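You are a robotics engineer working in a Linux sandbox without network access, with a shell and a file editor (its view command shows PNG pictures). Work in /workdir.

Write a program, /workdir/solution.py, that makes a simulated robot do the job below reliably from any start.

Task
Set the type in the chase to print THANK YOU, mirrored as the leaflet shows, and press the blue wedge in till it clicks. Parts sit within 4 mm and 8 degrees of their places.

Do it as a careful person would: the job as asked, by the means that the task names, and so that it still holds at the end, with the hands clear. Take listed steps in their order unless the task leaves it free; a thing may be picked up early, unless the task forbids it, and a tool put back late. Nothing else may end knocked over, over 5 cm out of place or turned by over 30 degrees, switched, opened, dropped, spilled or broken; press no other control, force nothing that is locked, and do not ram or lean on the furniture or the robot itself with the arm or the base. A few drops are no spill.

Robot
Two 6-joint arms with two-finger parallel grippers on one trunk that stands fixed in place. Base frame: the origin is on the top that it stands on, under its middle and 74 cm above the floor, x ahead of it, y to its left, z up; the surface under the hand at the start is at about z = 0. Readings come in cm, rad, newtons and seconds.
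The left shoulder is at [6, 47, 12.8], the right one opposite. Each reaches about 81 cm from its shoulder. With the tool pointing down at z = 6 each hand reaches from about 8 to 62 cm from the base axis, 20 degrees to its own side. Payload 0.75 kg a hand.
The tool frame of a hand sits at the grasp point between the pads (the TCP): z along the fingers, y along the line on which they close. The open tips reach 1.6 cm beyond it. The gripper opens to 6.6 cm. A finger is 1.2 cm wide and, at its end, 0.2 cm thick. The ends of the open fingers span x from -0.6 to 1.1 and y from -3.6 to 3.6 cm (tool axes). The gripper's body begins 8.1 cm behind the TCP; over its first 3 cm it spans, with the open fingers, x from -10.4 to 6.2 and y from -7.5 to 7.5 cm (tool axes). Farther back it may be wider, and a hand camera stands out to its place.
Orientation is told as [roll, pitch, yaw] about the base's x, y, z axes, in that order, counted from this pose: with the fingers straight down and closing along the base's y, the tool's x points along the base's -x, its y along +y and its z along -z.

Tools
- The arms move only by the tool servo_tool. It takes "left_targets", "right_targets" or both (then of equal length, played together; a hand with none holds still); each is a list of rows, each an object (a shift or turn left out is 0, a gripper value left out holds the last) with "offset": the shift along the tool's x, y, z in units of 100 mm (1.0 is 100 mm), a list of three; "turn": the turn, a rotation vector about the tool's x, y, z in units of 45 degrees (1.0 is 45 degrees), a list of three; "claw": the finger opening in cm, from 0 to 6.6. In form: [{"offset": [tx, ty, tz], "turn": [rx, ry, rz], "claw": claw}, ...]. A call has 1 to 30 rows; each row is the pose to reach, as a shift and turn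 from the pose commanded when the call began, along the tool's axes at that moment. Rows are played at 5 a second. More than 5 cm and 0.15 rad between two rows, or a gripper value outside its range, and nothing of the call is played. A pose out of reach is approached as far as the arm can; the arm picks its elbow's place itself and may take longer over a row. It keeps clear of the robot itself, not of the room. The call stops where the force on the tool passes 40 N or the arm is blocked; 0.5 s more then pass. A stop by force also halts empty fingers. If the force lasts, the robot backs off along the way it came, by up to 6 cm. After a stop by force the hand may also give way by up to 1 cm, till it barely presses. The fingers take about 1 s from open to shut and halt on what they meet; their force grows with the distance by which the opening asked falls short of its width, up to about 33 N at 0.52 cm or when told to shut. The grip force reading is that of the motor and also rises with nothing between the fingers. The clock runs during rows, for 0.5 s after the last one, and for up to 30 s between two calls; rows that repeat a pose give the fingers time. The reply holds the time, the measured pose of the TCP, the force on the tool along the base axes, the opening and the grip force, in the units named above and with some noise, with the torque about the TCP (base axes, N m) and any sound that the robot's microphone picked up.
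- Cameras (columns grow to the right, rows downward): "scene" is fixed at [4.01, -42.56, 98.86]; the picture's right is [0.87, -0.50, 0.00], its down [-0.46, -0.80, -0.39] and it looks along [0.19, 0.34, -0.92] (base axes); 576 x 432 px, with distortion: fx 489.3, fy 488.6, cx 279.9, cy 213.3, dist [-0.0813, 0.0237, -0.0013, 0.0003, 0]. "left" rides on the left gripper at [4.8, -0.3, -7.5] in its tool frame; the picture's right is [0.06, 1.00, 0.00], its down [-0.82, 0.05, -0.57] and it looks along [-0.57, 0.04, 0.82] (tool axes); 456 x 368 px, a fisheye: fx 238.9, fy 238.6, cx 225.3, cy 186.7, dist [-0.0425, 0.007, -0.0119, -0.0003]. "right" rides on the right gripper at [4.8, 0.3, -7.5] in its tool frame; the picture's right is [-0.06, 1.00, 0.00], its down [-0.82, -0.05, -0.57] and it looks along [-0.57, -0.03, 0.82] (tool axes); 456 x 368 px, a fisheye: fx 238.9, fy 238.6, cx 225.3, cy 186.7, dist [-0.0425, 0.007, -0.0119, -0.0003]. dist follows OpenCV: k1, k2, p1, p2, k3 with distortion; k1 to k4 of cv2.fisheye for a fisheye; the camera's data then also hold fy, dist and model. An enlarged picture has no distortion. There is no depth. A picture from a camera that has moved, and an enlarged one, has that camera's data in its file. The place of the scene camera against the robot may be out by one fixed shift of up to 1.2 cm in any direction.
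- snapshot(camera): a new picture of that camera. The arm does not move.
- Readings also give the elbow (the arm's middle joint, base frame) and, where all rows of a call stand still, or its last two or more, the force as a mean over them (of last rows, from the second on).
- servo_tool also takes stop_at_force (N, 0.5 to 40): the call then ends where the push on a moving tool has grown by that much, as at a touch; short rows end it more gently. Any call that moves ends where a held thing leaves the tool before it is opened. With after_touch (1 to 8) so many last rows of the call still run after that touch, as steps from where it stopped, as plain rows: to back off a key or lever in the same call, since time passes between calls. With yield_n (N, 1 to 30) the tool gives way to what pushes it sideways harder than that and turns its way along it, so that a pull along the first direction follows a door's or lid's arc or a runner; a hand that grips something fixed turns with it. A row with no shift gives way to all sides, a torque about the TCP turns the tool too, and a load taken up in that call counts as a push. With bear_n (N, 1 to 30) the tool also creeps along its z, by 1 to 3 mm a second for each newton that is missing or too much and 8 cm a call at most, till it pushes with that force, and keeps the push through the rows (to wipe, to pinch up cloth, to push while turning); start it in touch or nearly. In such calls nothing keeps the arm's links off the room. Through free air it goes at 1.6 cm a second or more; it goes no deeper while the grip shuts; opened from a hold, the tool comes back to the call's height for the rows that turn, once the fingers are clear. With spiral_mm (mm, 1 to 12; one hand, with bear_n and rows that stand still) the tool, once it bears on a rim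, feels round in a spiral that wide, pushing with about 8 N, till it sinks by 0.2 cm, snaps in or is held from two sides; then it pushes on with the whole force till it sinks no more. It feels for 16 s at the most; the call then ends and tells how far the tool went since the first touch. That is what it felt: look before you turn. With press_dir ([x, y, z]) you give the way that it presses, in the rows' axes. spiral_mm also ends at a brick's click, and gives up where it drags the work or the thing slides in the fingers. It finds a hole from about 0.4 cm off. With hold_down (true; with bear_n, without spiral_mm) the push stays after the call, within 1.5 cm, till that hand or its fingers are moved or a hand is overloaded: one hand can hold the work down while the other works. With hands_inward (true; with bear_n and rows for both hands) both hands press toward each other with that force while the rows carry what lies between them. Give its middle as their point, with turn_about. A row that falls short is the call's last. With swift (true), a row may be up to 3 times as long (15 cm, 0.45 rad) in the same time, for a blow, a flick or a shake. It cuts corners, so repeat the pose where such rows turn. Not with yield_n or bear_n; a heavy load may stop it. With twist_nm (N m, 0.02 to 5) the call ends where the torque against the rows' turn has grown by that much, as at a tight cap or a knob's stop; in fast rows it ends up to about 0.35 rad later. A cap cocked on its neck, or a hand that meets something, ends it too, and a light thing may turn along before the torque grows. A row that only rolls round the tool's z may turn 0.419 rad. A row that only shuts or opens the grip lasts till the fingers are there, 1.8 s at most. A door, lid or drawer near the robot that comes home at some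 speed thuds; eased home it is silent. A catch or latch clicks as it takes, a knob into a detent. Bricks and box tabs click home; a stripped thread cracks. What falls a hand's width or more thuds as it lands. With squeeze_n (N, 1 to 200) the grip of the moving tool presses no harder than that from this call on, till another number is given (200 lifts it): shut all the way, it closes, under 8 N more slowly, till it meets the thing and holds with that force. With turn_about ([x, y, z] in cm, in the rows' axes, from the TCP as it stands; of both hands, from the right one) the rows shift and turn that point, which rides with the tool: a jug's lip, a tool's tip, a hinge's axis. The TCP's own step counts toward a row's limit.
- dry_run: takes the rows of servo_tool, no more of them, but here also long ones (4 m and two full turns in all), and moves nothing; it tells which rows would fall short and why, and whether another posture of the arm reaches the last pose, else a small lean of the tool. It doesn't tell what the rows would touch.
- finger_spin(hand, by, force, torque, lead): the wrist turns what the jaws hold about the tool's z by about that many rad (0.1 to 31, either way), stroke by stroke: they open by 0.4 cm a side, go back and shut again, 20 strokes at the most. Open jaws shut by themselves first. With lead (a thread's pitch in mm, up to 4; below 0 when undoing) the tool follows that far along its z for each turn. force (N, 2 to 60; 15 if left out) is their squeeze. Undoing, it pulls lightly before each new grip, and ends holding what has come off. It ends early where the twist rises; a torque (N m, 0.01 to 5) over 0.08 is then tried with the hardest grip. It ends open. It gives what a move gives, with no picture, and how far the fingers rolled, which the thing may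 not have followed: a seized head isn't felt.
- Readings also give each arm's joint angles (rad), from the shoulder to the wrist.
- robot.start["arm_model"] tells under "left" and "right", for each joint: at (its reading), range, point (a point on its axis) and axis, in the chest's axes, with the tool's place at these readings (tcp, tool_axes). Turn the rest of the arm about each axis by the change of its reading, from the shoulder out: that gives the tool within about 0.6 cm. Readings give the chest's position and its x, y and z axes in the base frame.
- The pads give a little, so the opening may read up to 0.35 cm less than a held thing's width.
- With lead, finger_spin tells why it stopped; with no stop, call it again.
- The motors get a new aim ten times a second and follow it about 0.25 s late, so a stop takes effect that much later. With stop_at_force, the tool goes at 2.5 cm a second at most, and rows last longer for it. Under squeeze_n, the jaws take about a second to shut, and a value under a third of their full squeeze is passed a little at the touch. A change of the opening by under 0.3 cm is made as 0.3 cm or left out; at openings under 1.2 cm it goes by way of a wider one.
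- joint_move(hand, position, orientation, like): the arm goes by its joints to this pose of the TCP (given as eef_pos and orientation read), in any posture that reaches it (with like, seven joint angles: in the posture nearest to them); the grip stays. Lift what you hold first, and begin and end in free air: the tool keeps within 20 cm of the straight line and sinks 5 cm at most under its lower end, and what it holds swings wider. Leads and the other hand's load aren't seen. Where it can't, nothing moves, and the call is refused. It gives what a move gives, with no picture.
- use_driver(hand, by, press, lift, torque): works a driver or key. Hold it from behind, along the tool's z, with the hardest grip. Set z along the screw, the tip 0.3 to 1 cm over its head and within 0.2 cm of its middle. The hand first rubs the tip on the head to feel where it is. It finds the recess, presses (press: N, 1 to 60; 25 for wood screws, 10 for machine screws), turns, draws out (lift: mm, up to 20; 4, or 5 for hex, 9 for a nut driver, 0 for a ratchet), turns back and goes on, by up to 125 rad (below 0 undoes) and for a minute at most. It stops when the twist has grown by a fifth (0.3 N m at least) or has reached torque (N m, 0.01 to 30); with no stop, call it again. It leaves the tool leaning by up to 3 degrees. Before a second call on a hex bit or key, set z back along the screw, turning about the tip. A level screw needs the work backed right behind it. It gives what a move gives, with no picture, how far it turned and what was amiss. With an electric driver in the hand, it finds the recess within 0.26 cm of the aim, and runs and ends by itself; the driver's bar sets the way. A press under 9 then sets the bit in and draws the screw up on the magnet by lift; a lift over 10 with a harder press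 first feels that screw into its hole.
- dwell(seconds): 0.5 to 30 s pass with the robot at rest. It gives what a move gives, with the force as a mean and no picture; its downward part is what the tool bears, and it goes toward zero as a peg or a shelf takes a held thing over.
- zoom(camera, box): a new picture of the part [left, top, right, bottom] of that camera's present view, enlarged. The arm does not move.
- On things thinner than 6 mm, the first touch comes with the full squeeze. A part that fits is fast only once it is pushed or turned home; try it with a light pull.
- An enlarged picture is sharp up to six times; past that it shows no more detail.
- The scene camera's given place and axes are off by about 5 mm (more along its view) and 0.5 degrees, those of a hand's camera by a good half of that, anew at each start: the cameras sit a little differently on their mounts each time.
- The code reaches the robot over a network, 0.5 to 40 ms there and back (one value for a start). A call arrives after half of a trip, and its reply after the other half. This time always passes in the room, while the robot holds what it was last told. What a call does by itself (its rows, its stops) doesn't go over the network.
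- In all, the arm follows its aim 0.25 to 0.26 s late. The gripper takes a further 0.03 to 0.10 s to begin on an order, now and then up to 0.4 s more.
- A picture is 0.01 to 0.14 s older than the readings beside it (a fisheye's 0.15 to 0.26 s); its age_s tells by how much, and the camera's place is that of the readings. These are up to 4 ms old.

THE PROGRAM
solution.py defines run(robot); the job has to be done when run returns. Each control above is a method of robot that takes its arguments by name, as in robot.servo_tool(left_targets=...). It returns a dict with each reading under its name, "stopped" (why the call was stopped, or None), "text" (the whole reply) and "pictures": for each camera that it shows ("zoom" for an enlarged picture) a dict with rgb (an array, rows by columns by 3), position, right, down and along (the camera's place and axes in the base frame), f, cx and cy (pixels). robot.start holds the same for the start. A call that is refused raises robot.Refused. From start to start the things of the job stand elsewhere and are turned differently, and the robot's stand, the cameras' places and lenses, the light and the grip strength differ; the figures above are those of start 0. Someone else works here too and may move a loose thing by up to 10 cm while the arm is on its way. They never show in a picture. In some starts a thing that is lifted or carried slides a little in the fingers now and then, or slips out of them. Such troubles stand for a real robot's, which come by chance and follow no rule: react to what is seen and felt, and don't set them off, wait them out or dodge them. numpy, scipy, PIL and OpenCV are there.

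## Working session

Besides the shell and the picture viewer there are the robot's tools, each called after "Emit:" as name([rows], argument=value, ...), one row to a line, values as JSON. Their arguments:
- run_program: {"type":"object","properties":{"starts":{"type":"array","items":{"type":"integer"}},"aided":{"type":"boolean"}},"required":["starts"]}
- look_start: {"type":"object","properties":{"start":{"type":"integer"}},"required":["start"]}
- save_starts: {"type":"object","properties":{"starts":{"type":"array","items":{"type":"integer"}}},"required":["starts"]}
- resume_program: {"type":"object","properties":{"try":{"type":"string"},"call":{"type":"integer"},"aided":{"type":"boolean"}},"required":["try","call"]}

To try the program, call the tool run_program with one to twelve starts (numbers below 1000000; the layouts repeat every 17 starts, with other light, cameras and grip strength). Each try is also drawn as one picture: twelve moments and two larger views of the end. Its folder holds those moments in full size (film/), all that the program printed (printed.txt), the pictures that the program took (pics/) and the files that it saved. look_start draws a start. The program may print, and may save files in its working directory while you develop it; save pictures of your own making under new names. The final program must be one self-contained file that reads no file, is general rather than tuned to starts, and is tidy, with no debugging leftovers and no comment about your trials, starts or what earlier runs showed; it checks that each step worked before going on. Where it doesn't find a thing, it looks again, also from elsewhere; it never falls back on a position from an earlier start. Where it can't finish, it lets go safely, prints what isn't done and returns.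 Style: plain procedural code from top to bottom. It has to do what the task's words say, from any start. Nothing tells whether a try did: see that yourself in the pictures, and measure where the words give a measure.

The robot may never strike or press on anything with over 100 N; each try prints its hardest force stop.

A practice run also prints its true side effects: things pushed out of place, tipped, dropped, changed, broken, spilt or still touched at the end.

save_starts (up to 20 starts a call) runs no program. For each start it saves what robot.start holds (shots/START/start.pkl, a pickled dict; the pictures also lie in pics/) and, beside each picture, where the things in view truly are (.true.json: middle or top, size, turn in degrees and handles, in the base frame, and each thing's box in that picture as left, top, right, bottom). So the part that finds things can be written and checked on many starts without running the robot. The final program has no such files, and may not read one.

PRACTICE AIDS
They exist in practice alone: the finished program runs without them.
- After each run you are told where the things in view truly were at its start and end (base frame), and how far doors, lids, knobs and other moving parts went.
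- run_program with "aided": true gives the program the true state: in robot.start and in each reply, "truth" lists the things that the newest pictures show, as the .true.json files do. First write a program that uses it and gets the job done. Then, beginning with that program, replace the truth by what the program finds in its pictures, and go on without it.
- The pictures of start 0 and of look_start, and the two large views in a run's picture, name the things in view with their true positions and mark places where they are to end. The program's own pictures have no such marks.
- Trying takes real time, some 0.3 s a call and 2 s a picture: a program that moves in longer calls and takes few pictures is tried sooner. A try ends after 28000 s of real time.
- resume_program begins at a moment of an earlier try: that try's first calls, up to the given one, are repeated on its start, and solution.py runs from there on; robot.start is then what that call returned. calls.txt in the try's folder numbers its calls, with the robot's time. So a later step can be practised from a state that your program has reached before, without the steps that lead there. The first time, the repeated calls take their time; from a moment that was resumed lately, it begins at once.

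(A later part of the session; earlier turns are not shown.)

Emit:
run_program(starts=[111,112,113,114,115,116], aided=false)

```text
start 111: the program ran to its end; ended at 1318 s after 737 calls; force stops 0; side effects: none; picture: runs/028_start111/film.png
truly, at the start (base frame, cm): letter t type block middle [40.0, 17.3, 2.0], turned -69.0 degrees; letter h type block middle [39.5, -39.0, 2.0], turned -137.0 degrees; letter a type block middle [47.5, -36.9, 1.7], turned -100.0 degrees; letter n type block middle [16.7, 7.8, 1.2], turned 12.0 degrees; letter k type block middle [30.7, 8.7, 2.0], turned 54.0 degrees; heart type block middle [17.3, -37.3, 1.6], turned -79.0 degrees; letter y type block middle [20.0, 23.3, 2.0], turned -75.0 degrees; letter o type block middle [26.1, 22.4, 2.0], turned -80.0 degrees; letter u type block middle [32.7, 21.3, 2.0], turned -73.0 degrees; heart type block middle [35.9, 4.7, 2.0], turned 162.0 degrees; walnut spacing bar middle [48.3, -22.1, 0.8], turned 85.0 degrees; blue locking wedge middle [38.0, -21.7, 1.6], turned 135.0 degrees; steel chase middle [29.3, -8.0, 1.6], turned -90.0 degrees; type project board middle [32.5, -8.0, 0.4], turned -90.0 degrees; letter v type block middle [23.0, 5.5, 2.0], turned -86.0 degrees; letter l type block middle [29.2, -21.5, 2.0], turned -176.0 degrees
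truly, at the end (base frame, cm): letter t type block middle [33.2, -12.9, 2.3], turned -90.0 degrees; letter h type block middle [33.2, -10.6, 2.3], turned 90.0 degrees; letter a type block middle [33.2, -8.2, 2.3], turned -90.0 degrees; letter n type block middle [33.2, -5.7, 2.3], turned 90.0 degrees; letter k type block middle [33.2, -3.3, 2.3], turned -90.0 degrees; heart type block middle [28.6, -3.4, 2.3], turned -90.0 degrees; letter y type block middle [28.6, -10.3, 2.3], turned -90.0 degrees; letter o type block middle [28.6, -7.9, 2.3], turned 90.0 degrees; letter u type block middle [28.6, -5.7, 2.3], turned -90.0 degrees; heart type block middle [28.6, -12.8, 2.3], turned -90.0 degrees; walnut spacing bar middle [30.9, -7.9, 1.9], turned -90.0 degrees; blue locking wedge middle [26.2, -8.0, 2.7], turned -90.0 degrees; letter e type block middle [23.0, -33.9, 2.0], turned 1.0 degrees; letter l type block middle [29.2, -21.5, 2.0], turned -176.0 degrees
THANK YOU is set and the wedge has clicked in

start 112: the program ran to its end; ended at 1266 s after 701 calls; force stops 0; side effects: none; picture: runs/028_start112/film.png
truly, at the start (base frame, cm): letter t type block middle [32.2, 7.7, 2.0], turned -138.0 degrees; letter h type block middle [19.5, -20.3, 2.0], turned -77.0 degrees; letter a type block middle [17.6, -33.9, 1.8], turned 71.0 degrees; letter n type block middle [35.0, 2.8, 2.0], turned -159.0 degrees; letter k type block middle [35.3, -39.4, 2.0], turned -166.0 degrees; heart type block middle [24.9, -28.3, 2.0], turned -144.0 degrees; letter y type block middle [27.3, 22.7, 2.0], turned -146.0 degrees; letter o type block middle [27.9, 14.9, 2.0], turned 152.0 degrees; letter u type block middle [19.1, 21.7, 2.0],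 turned -107.0 degrees; heart type block middle [18.8, -14.4, 2.0], turned -42.0 degrees; walnut spacing bar middle [41.2, -2.7, 1.6], turned -76.0 degrees; blue locking wedge middle [44.0, -28.8, 1.6], turned -97.0 degrees; steel chase middle [29.3, -8.0, 1.6], turned -90.0 degrees; letter l type block middle [29.2, -21.5, 2.0], turned -176.0 degrees; type project board middle [32.5, -8.0, 0.4], turned -90.0 degrees; type setting leaflet middle [59.6, -13.0, 13.3], turned -87.0 degrees
truly, at the end (base frame, cm): letter t type block middle [33.1, -13.0, 2.3], turned -90.0 degrees; letter h type block middle [33.2, -10.7, 2.3], turned -90.0 degrees; letter a type block middle [33.2, -8.3, 2.3], turned -91.0 degrees; letter n type block middle [33.2, -5.9, 2.3], turned 90.0 degrees; letter k type block middle [33.2, -3.5, 2.3], turned -91.0 degrees; heart type block middle [28.6, -3.4, 2.3], turned -91.0 degrees; letter y type block middle [28.6, -10.3, 2.3], turned -90.0 degrees; letter o type block middle [28.6, -8.0, 2.3], turned 90.0 degrees; letter u type block middle [28.6, -5.8, 2.3], turned -90.0 degrees; heart type block middle [28.5, -12.8, 2.3], turned -90.0 degrees; walnut spacing bar middle [30.9, -8.1, 1.9], turned 90.0 degrees; blue locking wedge middle [26.2, -8.0, 2.7], turned 90.0 degrees; letter e type block middle [23.0, -33.9, 2.0], turned 1.0 degrees; letter l type block middle [29.2, -21.5, 2.0], turned -176.0 degrees
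setting the T: the part has been moved
THANK YOU is set and the wedge has clicked in

start 113: the program ran to its end; ended at 1261 s after 708 calls; force stops 0; side effects: none; picture: runs/028_start113/film.png
truly, at the start (base frame, cm): letter t type block middle [20.4, 21.0, 2.0], turned 154.0 degrees; letter h type block middle [32.2, -27.2, 2.0], turned -61.0 degrees; letter a type block middle [20.5, -19.3, 2.0], turned 3.0 degrees; letter n type block middle [17.6, -5.3, 1.7], turned -89.0 degrees; letter k type block middle [29.2, -33.7, 2.0], turned -25.0 degrees; heart type block middle [18.8, -30.4, 2.0], turned 17.0 degrees; letter y type block middle [18.7, 28.5, 2.0], turned -30.0 degrees; letter o type block middle [36.0, 16.9, 2.0], turned -5.0 degrees; letter u type block middle [35.1, 28.1, 2.0], turned 1.0 degrees; heart type block middle [25.8, 26.0, 2.0], turned -137.0 degrees; walnut spacing bar middle [36.5, -23.0, 1.6], turned -88.0 degrees; blue locking wedge middle [42.5, -5.9, 1.6], turned 116.0 degrees; letter e type block middle [23.0, -28.9, 2.0], turned 1.0 degrees; letter v type block middle [23.0, 10.5, 2.0], turned -86.0 degrees; letter l type block middle [29.2, -16.5, 2.0], turned -176.0 degrees
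truly, at the end (base frame, cm): letter t type block middle [33.2, -7.9, 2.3], turned -90.0 degrees; letter h type block middle [33.2, -5.6, 2.3], turned -90.0 degrees; letter a type block middle [33.2, -3.2, 2.3], turned -90.0 degrees; letter n type block middle [33.2, -0.8, 2.3], turned 90.0 degrees; letter k type block middle [33.2, 1.6, 2.3], turned -90.0 degrees; heart type block middle [28.6, -7.8, 2.3], turned -90.0 degrees; letter y type block middle [28.6, -5.3, 2.3], turned -90.0 degrees; letter o type block middle [28.6, -2.9, 2.3], turned -90.0 degrees; letter u type block middle [28.6, -0.7, 2.3], turned -90.0 degrees; heart type block middle [28.6, 1.6, 2.3], turned -90.0 degrees; walnut spacing bar middle [30.9, -3.0, 1.9], turned 90.0 degrees; blue locking wedge middle [26.2, -3.0, 2.7], turned -90.0 degrees; letter e type block middle [23.0, -28.9, 2.0], turned 1.0 degrees; letter l type block middle [29.2, -16.5, 2.0], turned -176.0 degrees
setting the heart: the fingers met something on their way to the part
THANK YOU is set and the wedge has clicked in

start 114: the program ran to its end; ended at 1235 s after 686 calls; force stops 0; side effects: none; picture: runs/028_start114/film.png
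truly, at the start (base frame, cm): letter t type block middle [16.4, -20.5, 1.1], turned 162.0 degrees; letter h type block middle [35.0, -51.6, 1.6], turned -44.0 degrees; letter a type block middle [28.7, -50.9, 1.7], turned 143.0 degrees; letter n type block middle [17.3, 5.0, 1.6], turned 144.0 degrees; letter k type block middle [20.2, -29.9, 2.0], turned 49.0 degrees; heart type block middle [49.3, -40.9, 1.2], turned -64.0 degrees; letter y type block middle [37.0, 12.7, 2.0], turned 100.0 degrees; letter o type block middle [29.1, 13.6, 2.0], turned 4.0 degrees; letter u type block middle [22.5, 2.5, 2.0], turned -77.0 degrees; heart type block middle [36.1, 6.1, 2.0], turned 80.0 degrees; walnut spacing bar middle [36.5, -38.0, 1.6], turned -88.0 degrees; blue locking wedge middle [42.3, -38.0, 2.4], turned -92.0 degrees; steel chase middle [29.3, -18.0, 1.6], turned -90.0 degrees; type project board middle [32.5, -18.0, 0.4], turned -90.0 degrees; letter v type block middle [23.0, -4.5, 2.0], turned -86.0 degrees; letter l type block middle [29.2, -31.5, 2.0], turned -176.0 degrees
truly, at the end (base frame, cm): letter t type block middle [33.3, -23.1, 2.3], turned -90.0 degrees; letter h type block middle [33.2, -20.9, 2.3], turned 90.0 degrees; letter a type block middle [33.2, -18.5, 2.3], turned -90.0 degrees; letter n type block middle [33.2, -16.0, 2.3], turned -90.0 degrees; letter k type block middle [33.2, -13.6, 2.3], turned -90.0 degrees; heart type block middle [28.6, -13.6, 2.3], turned -90.0 degrees; letter y type block middle [28.6, -20.5, 2.3], turned -90.0 degrees; letter o type block middle [28.6, -18.2, 2.3], turned -90.0 degrees; letter u type block middle [28.6, -16.0, 2.3], turned -90.0 degrees; heart type block middle [28.7, -23.0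, 2.3], turned -90.0 degrees; walnut spacing bar middle [30.9, -18.3, 1.9], turned 90.0 degrees; blue locking wedge middle [26.2, -18.3, 2.7], turned 90.0 degrees; letter e type block middle [23.0, -43.9, 2.0], turned 1.0 degrees; letter l type block middle [29.2, -31.5, 2.0], turned -176.0 degrees; steel chase middle [29.4, -18.2, 1.6], turned -90.0 degrees; type project board middle [32.5, -18.0, 0.4], turned -90.0 degrees
THANK YOU is set and the wedge has clicked in

start 115: the program ran to its end; ended at 1278 s after 711 calls; force stops 0; side effects: none; picture: runs/028_start115/film.png
truly, at the start (base frame, cm): letter t type block middle [36.4, 13.6, 2.0], turned -99.0 degrees; letter h type block middle [27.2, -42.2, 2.0], turned 79.0 degrees; letter a type block middle [35.0, -41.7, 2.0], turned 49.0 degrees; letter n type block middle [19.0, 15.4, 1.6], turned -168.0 degrees; letter k type block middle [17.1, -14.6, 1.6], turned -58.0 degrees; heart type block middle [31.6, -52.2, 1.2], turned -103.0 degrees; letter y type block middle [19.0, 2.7, 2.0], turned -139.0 degrees; letter o type block middle [35.4, 8.6, 2.0], turned 135.0 degrees; letter u type block middle [29.5, -7.5, 2.0], turned 14.0 degrees; heart type block middle [15.7, 8.2, 1.2], turned 105.0 degrees; walnut spacing bar middle [43.9, -25.0, 1.6], turned 134.0 degrees; blue locking wedge middle [43.3, -37.7, 1.6], turned -80.0 degrees; steel chase middle [29.3, -18.0, 1.6], turned -90.0 degrees; type project board middle [32.5, -18.0, 0.4], turned -90.0 degrees; letter v type block middle [23.0, -4.5, 2.0], turned -86.0 degrees; letter l type block middle [29.2, -31.5, 2.0], turned -176.0 degrees
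truly, at the end (base frame, cm): letter t type block middle [33.2, -22.9, 2.3], turned -90.0 degrees; letter h type block middle [33.2, -20.7, 2.3], turned -90.0 degrees; letter a type block middle [33.2, -18.2, 2.3], turned -90.0 degrees; letter n type block middle [33.2, -15.8, 2.3], turned -90.0 degrees; letter k type block middle [33.2, -13.4, 2.3], turned -90.0 degrees; heart type block middle [28.6, -22.8, 2.3], turned -90.0 degrees; letter y type block middle [28.6, -20.3, 2.3], turned -90.0 degrees; letter o type block middle [28.6, -17.9, 2.3], turned 90.0 degrees; letter u type block middle [28.6, -15.7, 2.3], turned -90.0 degrees; heart type block middle [28.6, -13.4, 2.3], turned -90.0 degrees; walnut spacing bar middle [30.9, -18.1, 1.9], turned -90.0 degrees; blue locking wedge middle [26.2, -18.0, 2.7], turned 90.0 degrees; letter e type block middle [23.0, -43.9, 2.0], turned 1.0 degrees; letter l type block middle [29.2, -31.5, 2.0], turned -176.0 degrees; steel chase middle [29.3, -18.0, 1.6], turned -90.0 degrees; type project board middle [32.5, -18.0, 0.4], turned -90.0 degrees
setting the T: the part has been moved
THANK YOU is set and the wedge has clicked in

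start 116: the program ran to its end; ended at 1126 s after 624 calls; force stops 0; side effects: none; picture: runs/028_start116/film.png
truly, at the start (base frame, cm): letter t type block middle [35.9, 26.9, 2.0], turned -38.0 degrees; letter h type block middle [33.3, -32.3, 1.5], turned 175.0 degrees; letter a type block middle [14.2, 6.0, 2.0], turned -141.0 degrees; letter n type block middle [31.0, 13.1, 2.0], turned -115.0 degrees; letter k type block middle [25.2, -24.1, 2.0], turned 2.0 degrees; heart type block middle [14.7, -7.4, 2.0], turned 94.0 degrees; letter y type block middle [20.0, 26.7, 2.0], turned -122.0 degrees; letter o type block middle [19.7, 33.0, 2.0], turned 139.0 degrees; letter u type block middle [12.4, -3.2, 1.2], turned 2.0 degrees; heart type block middle [30.7, 35.7, 1.5], turned -6.0 degrees; walnut spacing bar middle [31.5, -18.0, 1.6], turned -88.0 degrees; blue locking wedge middle [37.7, -11.3, 1.6], turned 69.0 degrees; steel chase middle [24.3, 2.0, 1.6], turned -90.0 degrees; type project board middle [27.5, 2.0, 0.4], turned -90.0 degrees; letter l type block middle [24.2, -11.5, 2.0], turned -176.0 degrees; letter v type block middle [18.0, 15.5, 2.0], turned -86.0 degrees
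truly, at the end (base frame, cm): letter t type block middle [28.2, -3.3, 2.3], turned -90.0 degrees; letter h type block middle [28.3, -1.1, 2.3], turned 90.0 degrees; letter a type block middle [28.3, 1.3, 2.3], turned -90.0 degrees; letter n type block middle [28.3, 3.8, 2.3], turned -91.0 degrees; letter k type block middle [28.3, 6.2, 2.3], turned -91.0 degrees; heart type block middle [23.6, -3.2, 2.3], turned -90.0 degrees; letter y type block middle [23.6, -0.7, 2.3], turned -91.0 degrees; letter o type block middle [23.7, 1.7, 2.3], turned -91.0 degrees; letter u type block middle [23.7, 3.9, 2.3], turned -91.0 degrees; heart type block middle [23.7, 6.2, 2.3], turned -90.0 degrees; walnut spacing bar middle [26.0, 1.5, 1.9], turned 89.0 degrees; blue locking wedge middle [21.3, 1.6, 2.7], turned -90.0 degrees; letter e type block middle [18.0, -23.9, 2.0], turned 1.0 degrees
THANK YOU is set and the wedge has clicked in
```

View /workdir/runs/028_start116/film.png

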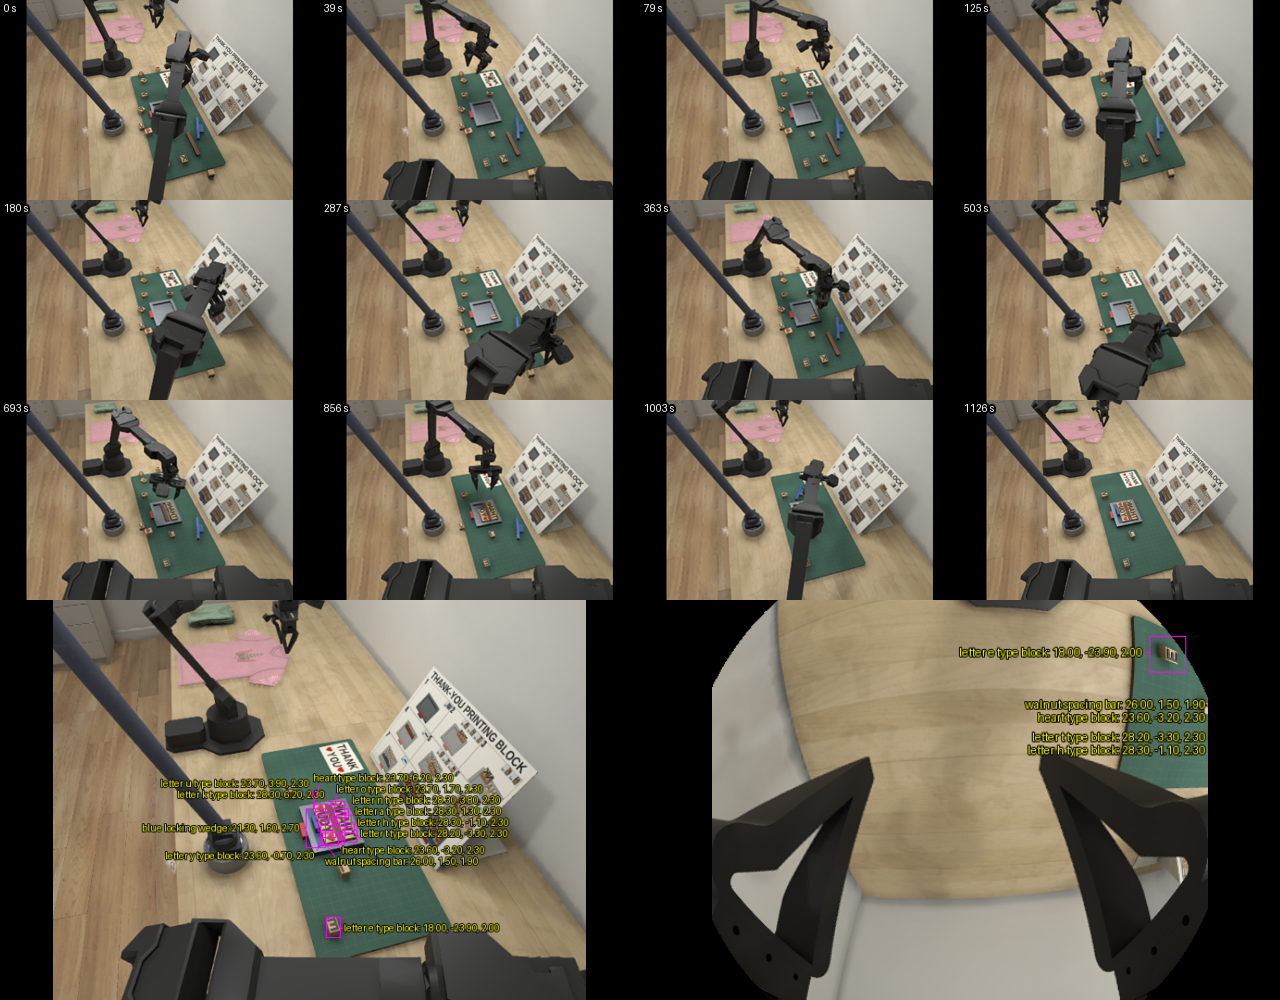

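```bash
cd /workdir && ls runs/028_start116 runs/028_start116/film | head -50; ls runs/028_start116/pics | tail -6; for d in runs/028_*; do echo $d; grep -c . $d/calls.txt; grep -i -o "heard[^.]*" $d/calls.txt | sort | uniq -c; done; head -5 runs/028_start116/calls.txt | cut -c1-300
```

```text
runs/028_start116:
calls.txt
film
film.png
pics
printed.txt
solution.py

runs/028_start116/film:
00_0s.png
01_39s.png
02_79s.png
03_125s.png
04_180s.png
05_287s.png
06_363s.png
07_503s.png
08_693s.png
09_856s.png
10_1003s.png
11_1126s.png
658_zoom.json
658_zoom.png
673_zoom.json
673_zoom.png
676_zoom.json
676_zoom.png
runs/028_start111
737
runs/028_start112
701
runs/028_start113
708
runs/028_start114
686
runs/028_start115
711
runs/028_start116
624
1 0.8 s joint_move
2 1.5 s joint_move
3 1.5 s zoom
4 4.7 s servo_tool
5 9.6 s servo_tool
```

```bash
cd /workdir && cat > exp/ends.py <<'EOF'
import sys,glob,cv2,numpy as np,json,os
tiles=[]
for d in sys.argv[1:]:
    fs=sorted(glob.glob(d+'/pics/*_zoom.png'),key=lambda f:int(os.path.basename(f).split('_')[0]))
    im=cv2.imread(fs[-1]); im=cv2.resize(im,(420,420),interpolation=cv2.INTER_AREA)
    cv2.putText(im,d.split('_')[-1],(5,20),0,0.7,(0,255,255),2)
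    tiles.append(im)
while len(tiles)%3: tiles.append(np.zeros_like(tiles[0]))
cv2.imwrite('tmp/ends.png',np.vstack([np.hstack(tiles[i:i+3]) for i in range(0,len(tiles),3)]))
EOF
python3 exp/ends.py runs/028_*
```

```text
(no output)
```

View /workdir/tmp/ends.png

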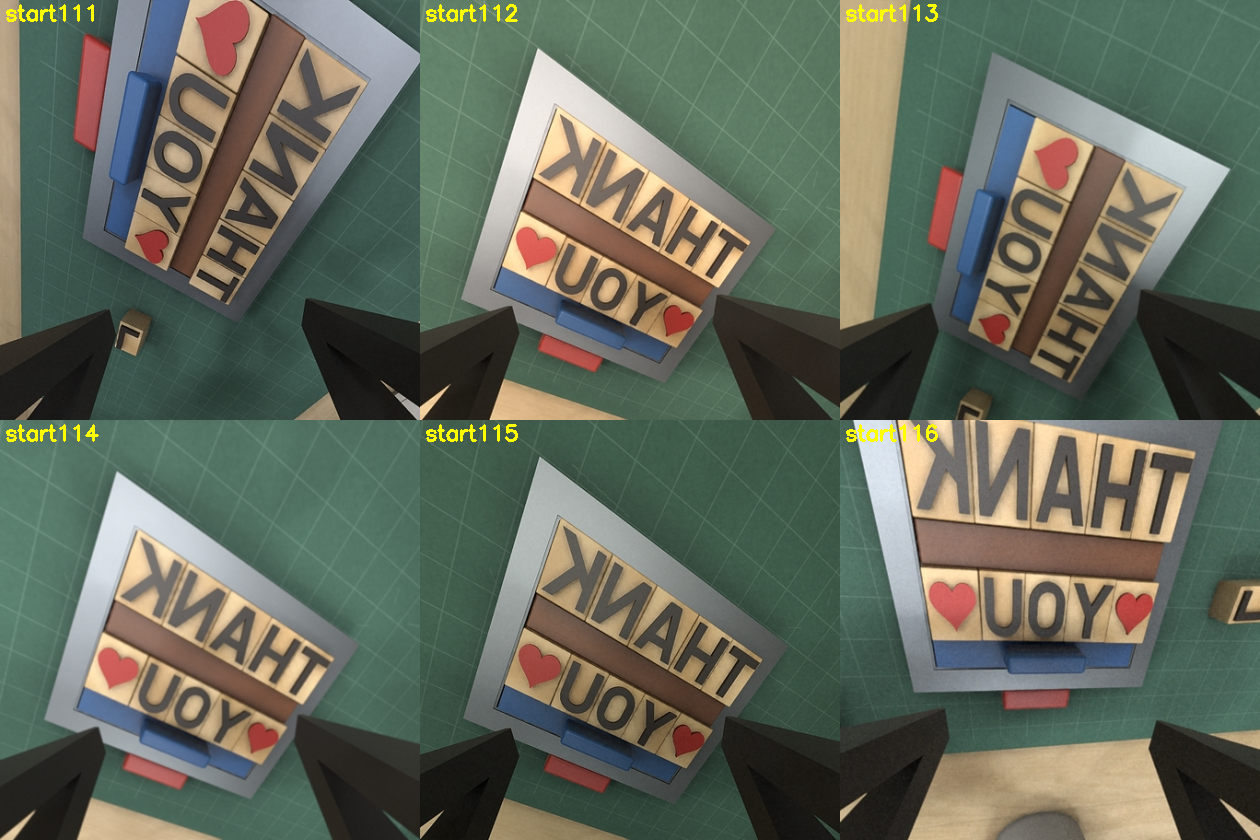

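Emit:
run_program(starts=[117,118,119,120,121,122], aided=false)

```text
start 117: the program ran to its end; ended at 1143 s after 642 calls; force stops 0; side effects: none; picture: runs/029_start117/film.png
truly, at the start (base frame, cm): letter t type block middle [17.6, 1.4, 1.7], turned -71.0 degrees; letter h type block middle [42.2, -31.8, 2.0], turned 81.0 degrees; letter a type block middle [36.3, -39.1, 2.0], turned 128.0 degrees; letter n type block middle [16.8, 12.0, 1.5], turned 25.0 degrees; letter k type block middle [30.2, -33.5, 2.0], turned -31.0 degrees; heart type block middle [37.6, -34.0, 2.0], turned -169.0 degrees; letter y type block middle [19.9, -9.6, 2.0], turned -176.0 degrees; letter o type block middle [38.6, 15.7, 2.0], turned -136.0 degrees; letter u type block middle [32.9, 8.0, 2.0], turned -34.0 degrees; heart type block middle [18.9, -4.4, 2.0], turned -57.0 degrees; walnut spacing bar middle [44.0, -22.2, 1.6], turned -99.0 degrees; blue locking wedge middle [38.1, -14.2, 1.6], turned -88.0 degrees; letter v type block middle [23.0, 5.5, 2.0], turned -86.0 degrees; letter l type block middle [29.2, -21.5, 2.0], turned -176.0 degrees; steel chase middle [29.3, -8.0, 1.6], turned -90.0 degrees; type project board middle [32.5, -8.0, 0.4], turned -90.0 degrees
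truly, at the end (base frame, cm): letter t type block middle [33.4, -12.9, 2.3], turned -90.0 degrees; letter h type block middle [33.4, -10.7, 2.3], turned -90.0 degrees; letter a type block middle [33.4, -8.2, 2.3], turned -90.0 degrees; letter n type block middle [33.4, -5.8, 2.3], turned -90.0 degrees; letter k type block middle [33.4, -3.4, 2.3], turned -90.0 degrees; heart type block middle [28.8, -3.4, 2.3], turned -90.0 degrees; letter y type block middle [28.8, -10.3, 2.3], turned -90.0 degrees; letter o type block middle [28.8, -7.9, 2.3], turned 90.0 degrees; letter u type block middle [28.8, -5.7, 2.3], turned -90.0 degrees; heart type block middle [28.8, -12.8, 2.3], turned -90.0 degrees; walnut spacing bar middle [31.1, -8.1, 1.9], turned 90.0 degrees; blue locking wedge middle [26.4, -8.0, 2.7], turned 90.0 degrees; letter e type block middle [23.0, -33.9, 2.0], turned 1.0 degrees; letter l type block middle [29.2, -21.5, 2.0], turned -176.0 degrees
THANK YOU is set and the wedge has clicked in

start 118: the program ran to its end; ended at 1305 s after 730 calls; force stops 0; side effects: none; picture: runs/029_start118/film.png
truly, at the start (base frame, cm): letter t type block middle [28.1, 7.8, 2.0], turned 120.0 degrees; letter h type block middle [19.8, -7.3, 2.0], turned -162.0 degrees; letter a type block middle [18.9, -26.2, 2.0], turned 170.0 degrees; letter n type block middle [16.1, -14.3, 1.2], turned -111.0 degrees; letter k type block middle [17.5, -32.4, 1.7], turned 113.0 degrees; heart type block middle [37.9, -38.3, 2.0], turned 118.0 degrees; letter y type block middle [19.5, 18.1, 2.0], turned 35.0 degrees; letter o type block middle [34.1, 23.4, 2.0], turned 75.0 degrees; letter u type block middle [35.6, 9.6, 2.0], turned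 95.0 degrees; heart type block middle [41.7, 15.5, 2.0], turned -107.0 degrees; walnut spacing bar middle [42.8, -28.5, 1.6], turned -96.0 degrees; blue locking wedge middle [42.0, -15.1, 1.6], turned 93.0 degrees; steel chase middle [29.3, -8.0, 1.6], turned -90.0 degrees; type project board middle [32.5, -8.0, 0.4], turned -90.0 degrees; letter l type block middle [29.2, -21.5, 2.0], turned -176.0 degrees; letter v type block middle [23.0, 5.5, 2.0], turned -86.0 degrees
truly, at the end (base frame, cm): letter t type block middle [33.2, -13.0, 2.3], turned -90.0 degrees; letter h type block middle [33.2, -10.8, 2.3], turned -90.0 degrees; letter a type block middle [33.2, -8.4, 2.3], turned -90.0 degrees; letter n type block middle [33.2, -5.9, 2.3], turned -90.0 degrees; letter k type block middle [33.2, -3.5, 2.3], turned -90.0 degrees; heart type block middle [28.6, -3.6, 2.3], turned -90.0 degrees; letter y type block middle [28.6, -10.4, 2.3], turned -90.0 degrees; letter o type block middle [28.6, -8.1, 2.3], turned -90.0 degrees; letter u type block middle [28.6, -5.9, 2.3], turned -90.0 degrees; heart type block middle [28.6, -12.9, 2.3], turned -90.0 degrees; walnut spacing bar middle [30.9, -8.2, 1.9], turned 90.0 degrees; blue locking wedge middle [26.2, -8.2, 2.7], turned -90.0 degrees; letter e type block middle [23.0, -33.9, 2.0], turned 1.0 degrees; letter l type block middle [29.2, -21.5, 2.0], turned -176.0 degrees
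setting the U: the fingers met something on their way to the part
THANK YOU is set and the wedge has clicked in

start 119: the program ran to its end; ended at 1246 s after 691 calls; force stops 0; side effects: none; picture: runs/029_start119/film.png
truly, at the start (base frame, cm): letter t type block middle [29.5, 12.3, 2.0], turned 176.0 degrees; letter h type block middle [30.7, -48.4, 2.0], turned -157.0 degrees; letter a type block middle [42.0, -49.3, 2.0], turned -153.0 degrees; letter n type block middle [34.2, 6.2, 2.0], turned -92.0 degrees; letter k type block middle [17.6, -10.9, 1.7], turned -68.0 degrees; heart type block middle [49.3, -43.0, 1.2], turned 112.0 degrees; letter y type block middle [17.7, 9.9, 1.7], turned -90.0 degrees; letter o type block middle [27.9, 6.1, 2.0], turned 138.0 degrees; letter u type block middle [41.8, 5.9, 2.0], turned -4.0 degrees; heart type block middle [19.2, -21.7, 2.0], turned 90.0 degrees; walnut spacing bar middle [36.9, -36.5, 1.6], turned -107.0 degrees; blue locking wedge middle [42.3, -38.0, 2.4], turned -92.0 degrees; steel chase middle [29.3, -18.0, 1.6], turned -90.0 degrees; type project board middle [32.5, -18.0, 0.4], turned -90.0 degrees; letter v type block middle [23.0, -4.5, 2.0], turned -86.0 degrees; letter l type block middle [29.2, -31.5, 2.0], turned -176.0 degrees
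truly, at the end (base frame, cm): letter t type block middle [33.2, -23.1, 2.3], turned -90.0 degrees; letter h type block middle [33.2, -20.9, 2.3], turned 90.0 degrees; letter a type block middle [33.2, -18.5, 2.3], turned -90.0 degrees; letter n type block middle [33.2, -16.0, 2.3], turned -90.0 degrees; letter k type block middle [33.2, -13.6, 2.3], turned -90.0 degrees; heart type block middle [28.6, -13.6, 2.3], turned -90.0 degrees; letter y type block middle [28.6, -20.5, 2.3], turned -90.0 degrees; letter o type block middle [28.6, -18.1, 2.3], turned 90.0 degrees; letter u type block middle [28.6, -15.9, 2.3], turned -90.0 degrees; heart type block middle [28.6, -23.0, 2.3], turned -90.0 degrees; walnut spacing bar middle [30.9, -18.3, 1.9], turned 90.0 degrees; blue locking wedge middle [26.2, -18.2, 2.7], turned 90.0 degrees; letter e type block middle [23.0, -43.9, 2.0], turned 1.0 degrees; letter l type block middle [29.2, -31.5, 2.0], turned -176.0 degrees; steel chase middle [29.3, -18.2, 1.6], turned -90.0 degrees; type project board middle [32.5, -18.0, 0.4], turned -90.0 degrees
setting the T: the part has been moved
THANK YOU is set and the wedge has clicked in

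start 120: the program ran to its end; ended at 1227 s after 682 calls; force stops 0; side effects: none; picture: runs/029_start120/film.png
truly, at the start (base frame, cm): letter t type block middle [17.6, 11.0, 1.7], turned 58.0 degrees; letter h type block middle [20.0, -43.5, 2.0], turned 1.0 degrees; letter a type block middle [36.0, -47.6, 1.3], turned -36.0 degrees; letter n type block middle [18.8, -6.3, 2.0], turned 144.0 degrees; letter k type block middle [24.0, -32.7, 2.0], turned 48.0 degrees; heart type block middle [44.4, -42.9, 2.0], turned 62.0 degrees; letter y type block middle [18.9, 4.8, 2.0], turned -171.0 degrees; letter o type block middle [35.1, 6.7, 2.0], turned 127.0 degrees; letter u type block middle [35.9, 13.5, 2.0], turned 52.0 degrees; heart type block middle [27.0, 16.0, 2.0], turned 2.0 degrees; walnut spacing bar middle [37.7, -31.6, 1.6], turned -97.0 degrees; blue locking wedge middle [46.8, -26.8, 1.6], turned 75.0 degrees; steel chase middle [29.3, -13.0, 1.6], turned -90.0 degrees; type project board middle [32.5, -13.0, 0.4], turned -90.0 degrees; letter v type block middle [23.0, 0.5, 2.0], turned -86.0 degrees; letter l type block middle [29.2, -26.5, 2.0], turned -176.0 degrees
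truly, at the end (base frame, cm): letter t type block middle [33.5, -17.8, 2.3], turned -90.0 degrees; letter h type block middle [33.4, -15.6, 2.3], turned -90.0 degrees; letter a type block middle [33.4, -13.1, 2.3], turned -90.0 degrees; letter n type block middle [33.4, -10.7, 2.3], turned -90.0 degrees; letter k type block middle [33.4, -8.3, 2.3], turned -90.0 degrees; heart type block middle [28.9, -17.7, 2.3], turned -90.0 degrees; letter y type block middle [28.8, -15.3, 2.3], turned -90.0 degrees; letter o type block middle [28.8, -12.9, 2.3], turned -90.0 degrees; letter u type block middle [28.8, -10.7, 2.3], turned -90.0 degrees; heart type block middle [28.8, -8.3, 2.3], turned -90.0 degrees; walnut spacing bar middle [31.1, -13.0, 1.9], turned 90.0 degrees; blue locking wedge middle [26.4, -13.0, 2.7], turned -90.0 degrees; letter e type block middle [23.0, -38.9, 2.0], turned 1.0 degrees; letter l type block middle [29.2, -26.5, 2.0], turned -176.0 degrees
THANK YOU is set and the wedge has clicked in

start 121: the program ran to its end; ended at 1048 s after 594 calls; force stops 0; side effects: none; picture: runs/029_start121/film.png
truly, at the start (base frame, cm): letter t type block middle [28.6, 0.5, 2.0], turned -85.0 degrees; letter h type block middle [25.0, -48.3, 2.0], turned 2.0 degrees; letter a type block middle [17.3, -37.1, 1.7], turned 149.0 degrees; letter n type block middle [34.7, 0.1, 2.0], turned -144.0 degrees; letter k type block middle [21.8, -29.4, 2.0], turned 63.0 degrees; heart type block middle [34.9, -7.2, 2.0], turned -27.0 degrees; letter y type block middle [27.3, 12.5, 2.0], turned -49.0 degrees; letter o type block middle [21.6, 3.4, 2.0], turned 180.0 degrees; letter u type block middle [36.0, 11.7, 2.0],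 turned 50.0 degrees; heart type block middle [41.5, 4.4, 2.0], turned -118.0 degrees; walnut spacing bar middle [39.9, -19.6, 1.6], turned 82.0 degrees; blue locking wedge middle [42.3, -38.0, 2.4], turned -92.0 degrees; steel chase middle [29.3, -18.0, 1.6], turned -90.0 degrees; type project board middle [32.5, -18.0, 0.4], turned -90.0 degrees; letter v type block middle [23.0, -4.5, 2.0], turned -86.0 degrees; letter l type block middle [29.2, -31.5, 2.0], turned -176.0 degrees
truly, at the end (base frame, cm): letter t type block middle [33.3, -22.9, 2.3], turned -90.0 degrees; letter h type block middle [33.3, -20.6, 2.3], turned 90.0 degrees; letter a type block middle [33.3, -18.2, 2.3], turned -90.0 degrees; letter n type block middle [33.3, -15.8, 2.3], turned 90.0 degrees; letter k type block middle [33.3, -13.4, 2.3], turned -90.0 degrees; heart type block middle [28.7, -22.8, 2.3], turned -90.0 degrees; letter y type block middle [28.7, -20.3, 2.3], turned -90.0 degrees; letter o type block middle [28.7, -18.0, 2.3], turned -90.0 degrees; letter u type block middle [28.7, -15.8, 2.3], turned -90.0 degrees; heart type block middle [28.7, -13.4, 2.3], turned -90.0 degrees; walnut spacing bar middle [31.0, -18.1, 1.9], turned -90.0 degrees; blue locking wedge middle [26.3, -18.0, 2.7], turned 90.0 degrees; letter e type block middle [23.0, -43.9, 2.0], turned 1.0 degrees; letter l type block middle [29.2, -31.5, 2.0], turned -176.0 degrees; steel chase middle [29.4, -18.0, 1.6], turned -90.0 degrees; type project board middle [32.5, -18.0, 0.4], turned -90.0 degrees
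THANK YOU is set and the wedge has clicked in

start 122: the program ran to its end; ended at 1262 s after 697 calls; force stops 0; side effects: none; picture: runs/029_start122/film.png
truly, at the start (base frame, cm): letter t type block middle [35.5, 10.2, 2.0], turned 104.0 degrees; letter h type block middle [15.6, -36.9, 1.1], turned -100.0 degrees; letter a type block middle [16.8, -23.1, 1.6], turned -35.0 degrees; letter n type block middle [27.0, 23.3, 2.0], turned 154.0 degrees; letter k type block middle [42.6, -32.9, 2.0], turned -102.0 degrees; heart type block middle [17.9, -17.8, 1.8], turned 53.0 degrees; letter y type block middle [17.2, 17.4, 1.6], turned -50.0 degrees; letter o type block middle [17.1, 23.5, 1.2], turned 166.0 degrees; letter u type block middle [38.2, 18.8, 2.0], turned -20.0 degrees; heart type block middle [18.6, -12.6, 2.0], turned -25.0 degrees; walnut spacing bar middle [36.5, -28.0, 1.6], turned -88.0 degrees; blue locking wedge middle [40.6, -10.0, 1.6], turned -105.0 degrees; steel chase middle [29.3, -8.0, 1.6], turned -90.0 degrees; type project board middle [32.5, -8.0, 0.4], turned -90.0 degrees; letter v type block middle [23.0, 5.5, 2.0], turned -86.0 degrees; letter l type block middle [29.2, -21.5, 2.0], turned -176.0 degrees
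truly, at the end (base frame, cm): letter t type block middle [33.2, -12.9, 2.3], turned -90.0 degrees; letter h type block middle [33.2, -10.6, 2.3], turned 90.0 degrees; letter a type block middle [33.2, -8.2, 2.3], turned -90.0 degrees; letter n type block middle [33.2, -5.8, 2.3], turned 90.0 degrees; letter k type block middle [33.2, -3.3, 2.3], turned -90.0 degrees; heart type block middle [28.6, -3.4, 2.3], turned -90.0 degrees; letter y type block middle [28.6, -10.3, 2.3], turned -90.0 degrees; letter o type block middle [28.6, -7.9, 2.3], turned 90.0 degrees; letter u type block middle [28.6, -5.7, 2.3], turned -90.0 degrees; heart type block middle [28.6, -12.7, 2.3], turned -90.0 degrees; walnut spacing bar middle [30.9, -8.1, 1.9], turned 90.0 degrees; blue locking wedge middle [26.2, -8.0, 2.7], turned 90.0 degrees; letter e type block middle [23.0, -33.9, 2.0], turned 1.0 degrees; letter l type block middle [29.2, -21.5, 2.0], turned -176.0 degrees
THANK YOU is set and the wedge has clicked in
```

```bash
cd /workdir && python3 exp/ends.py runs/029_*
```

```text
(no output)
```

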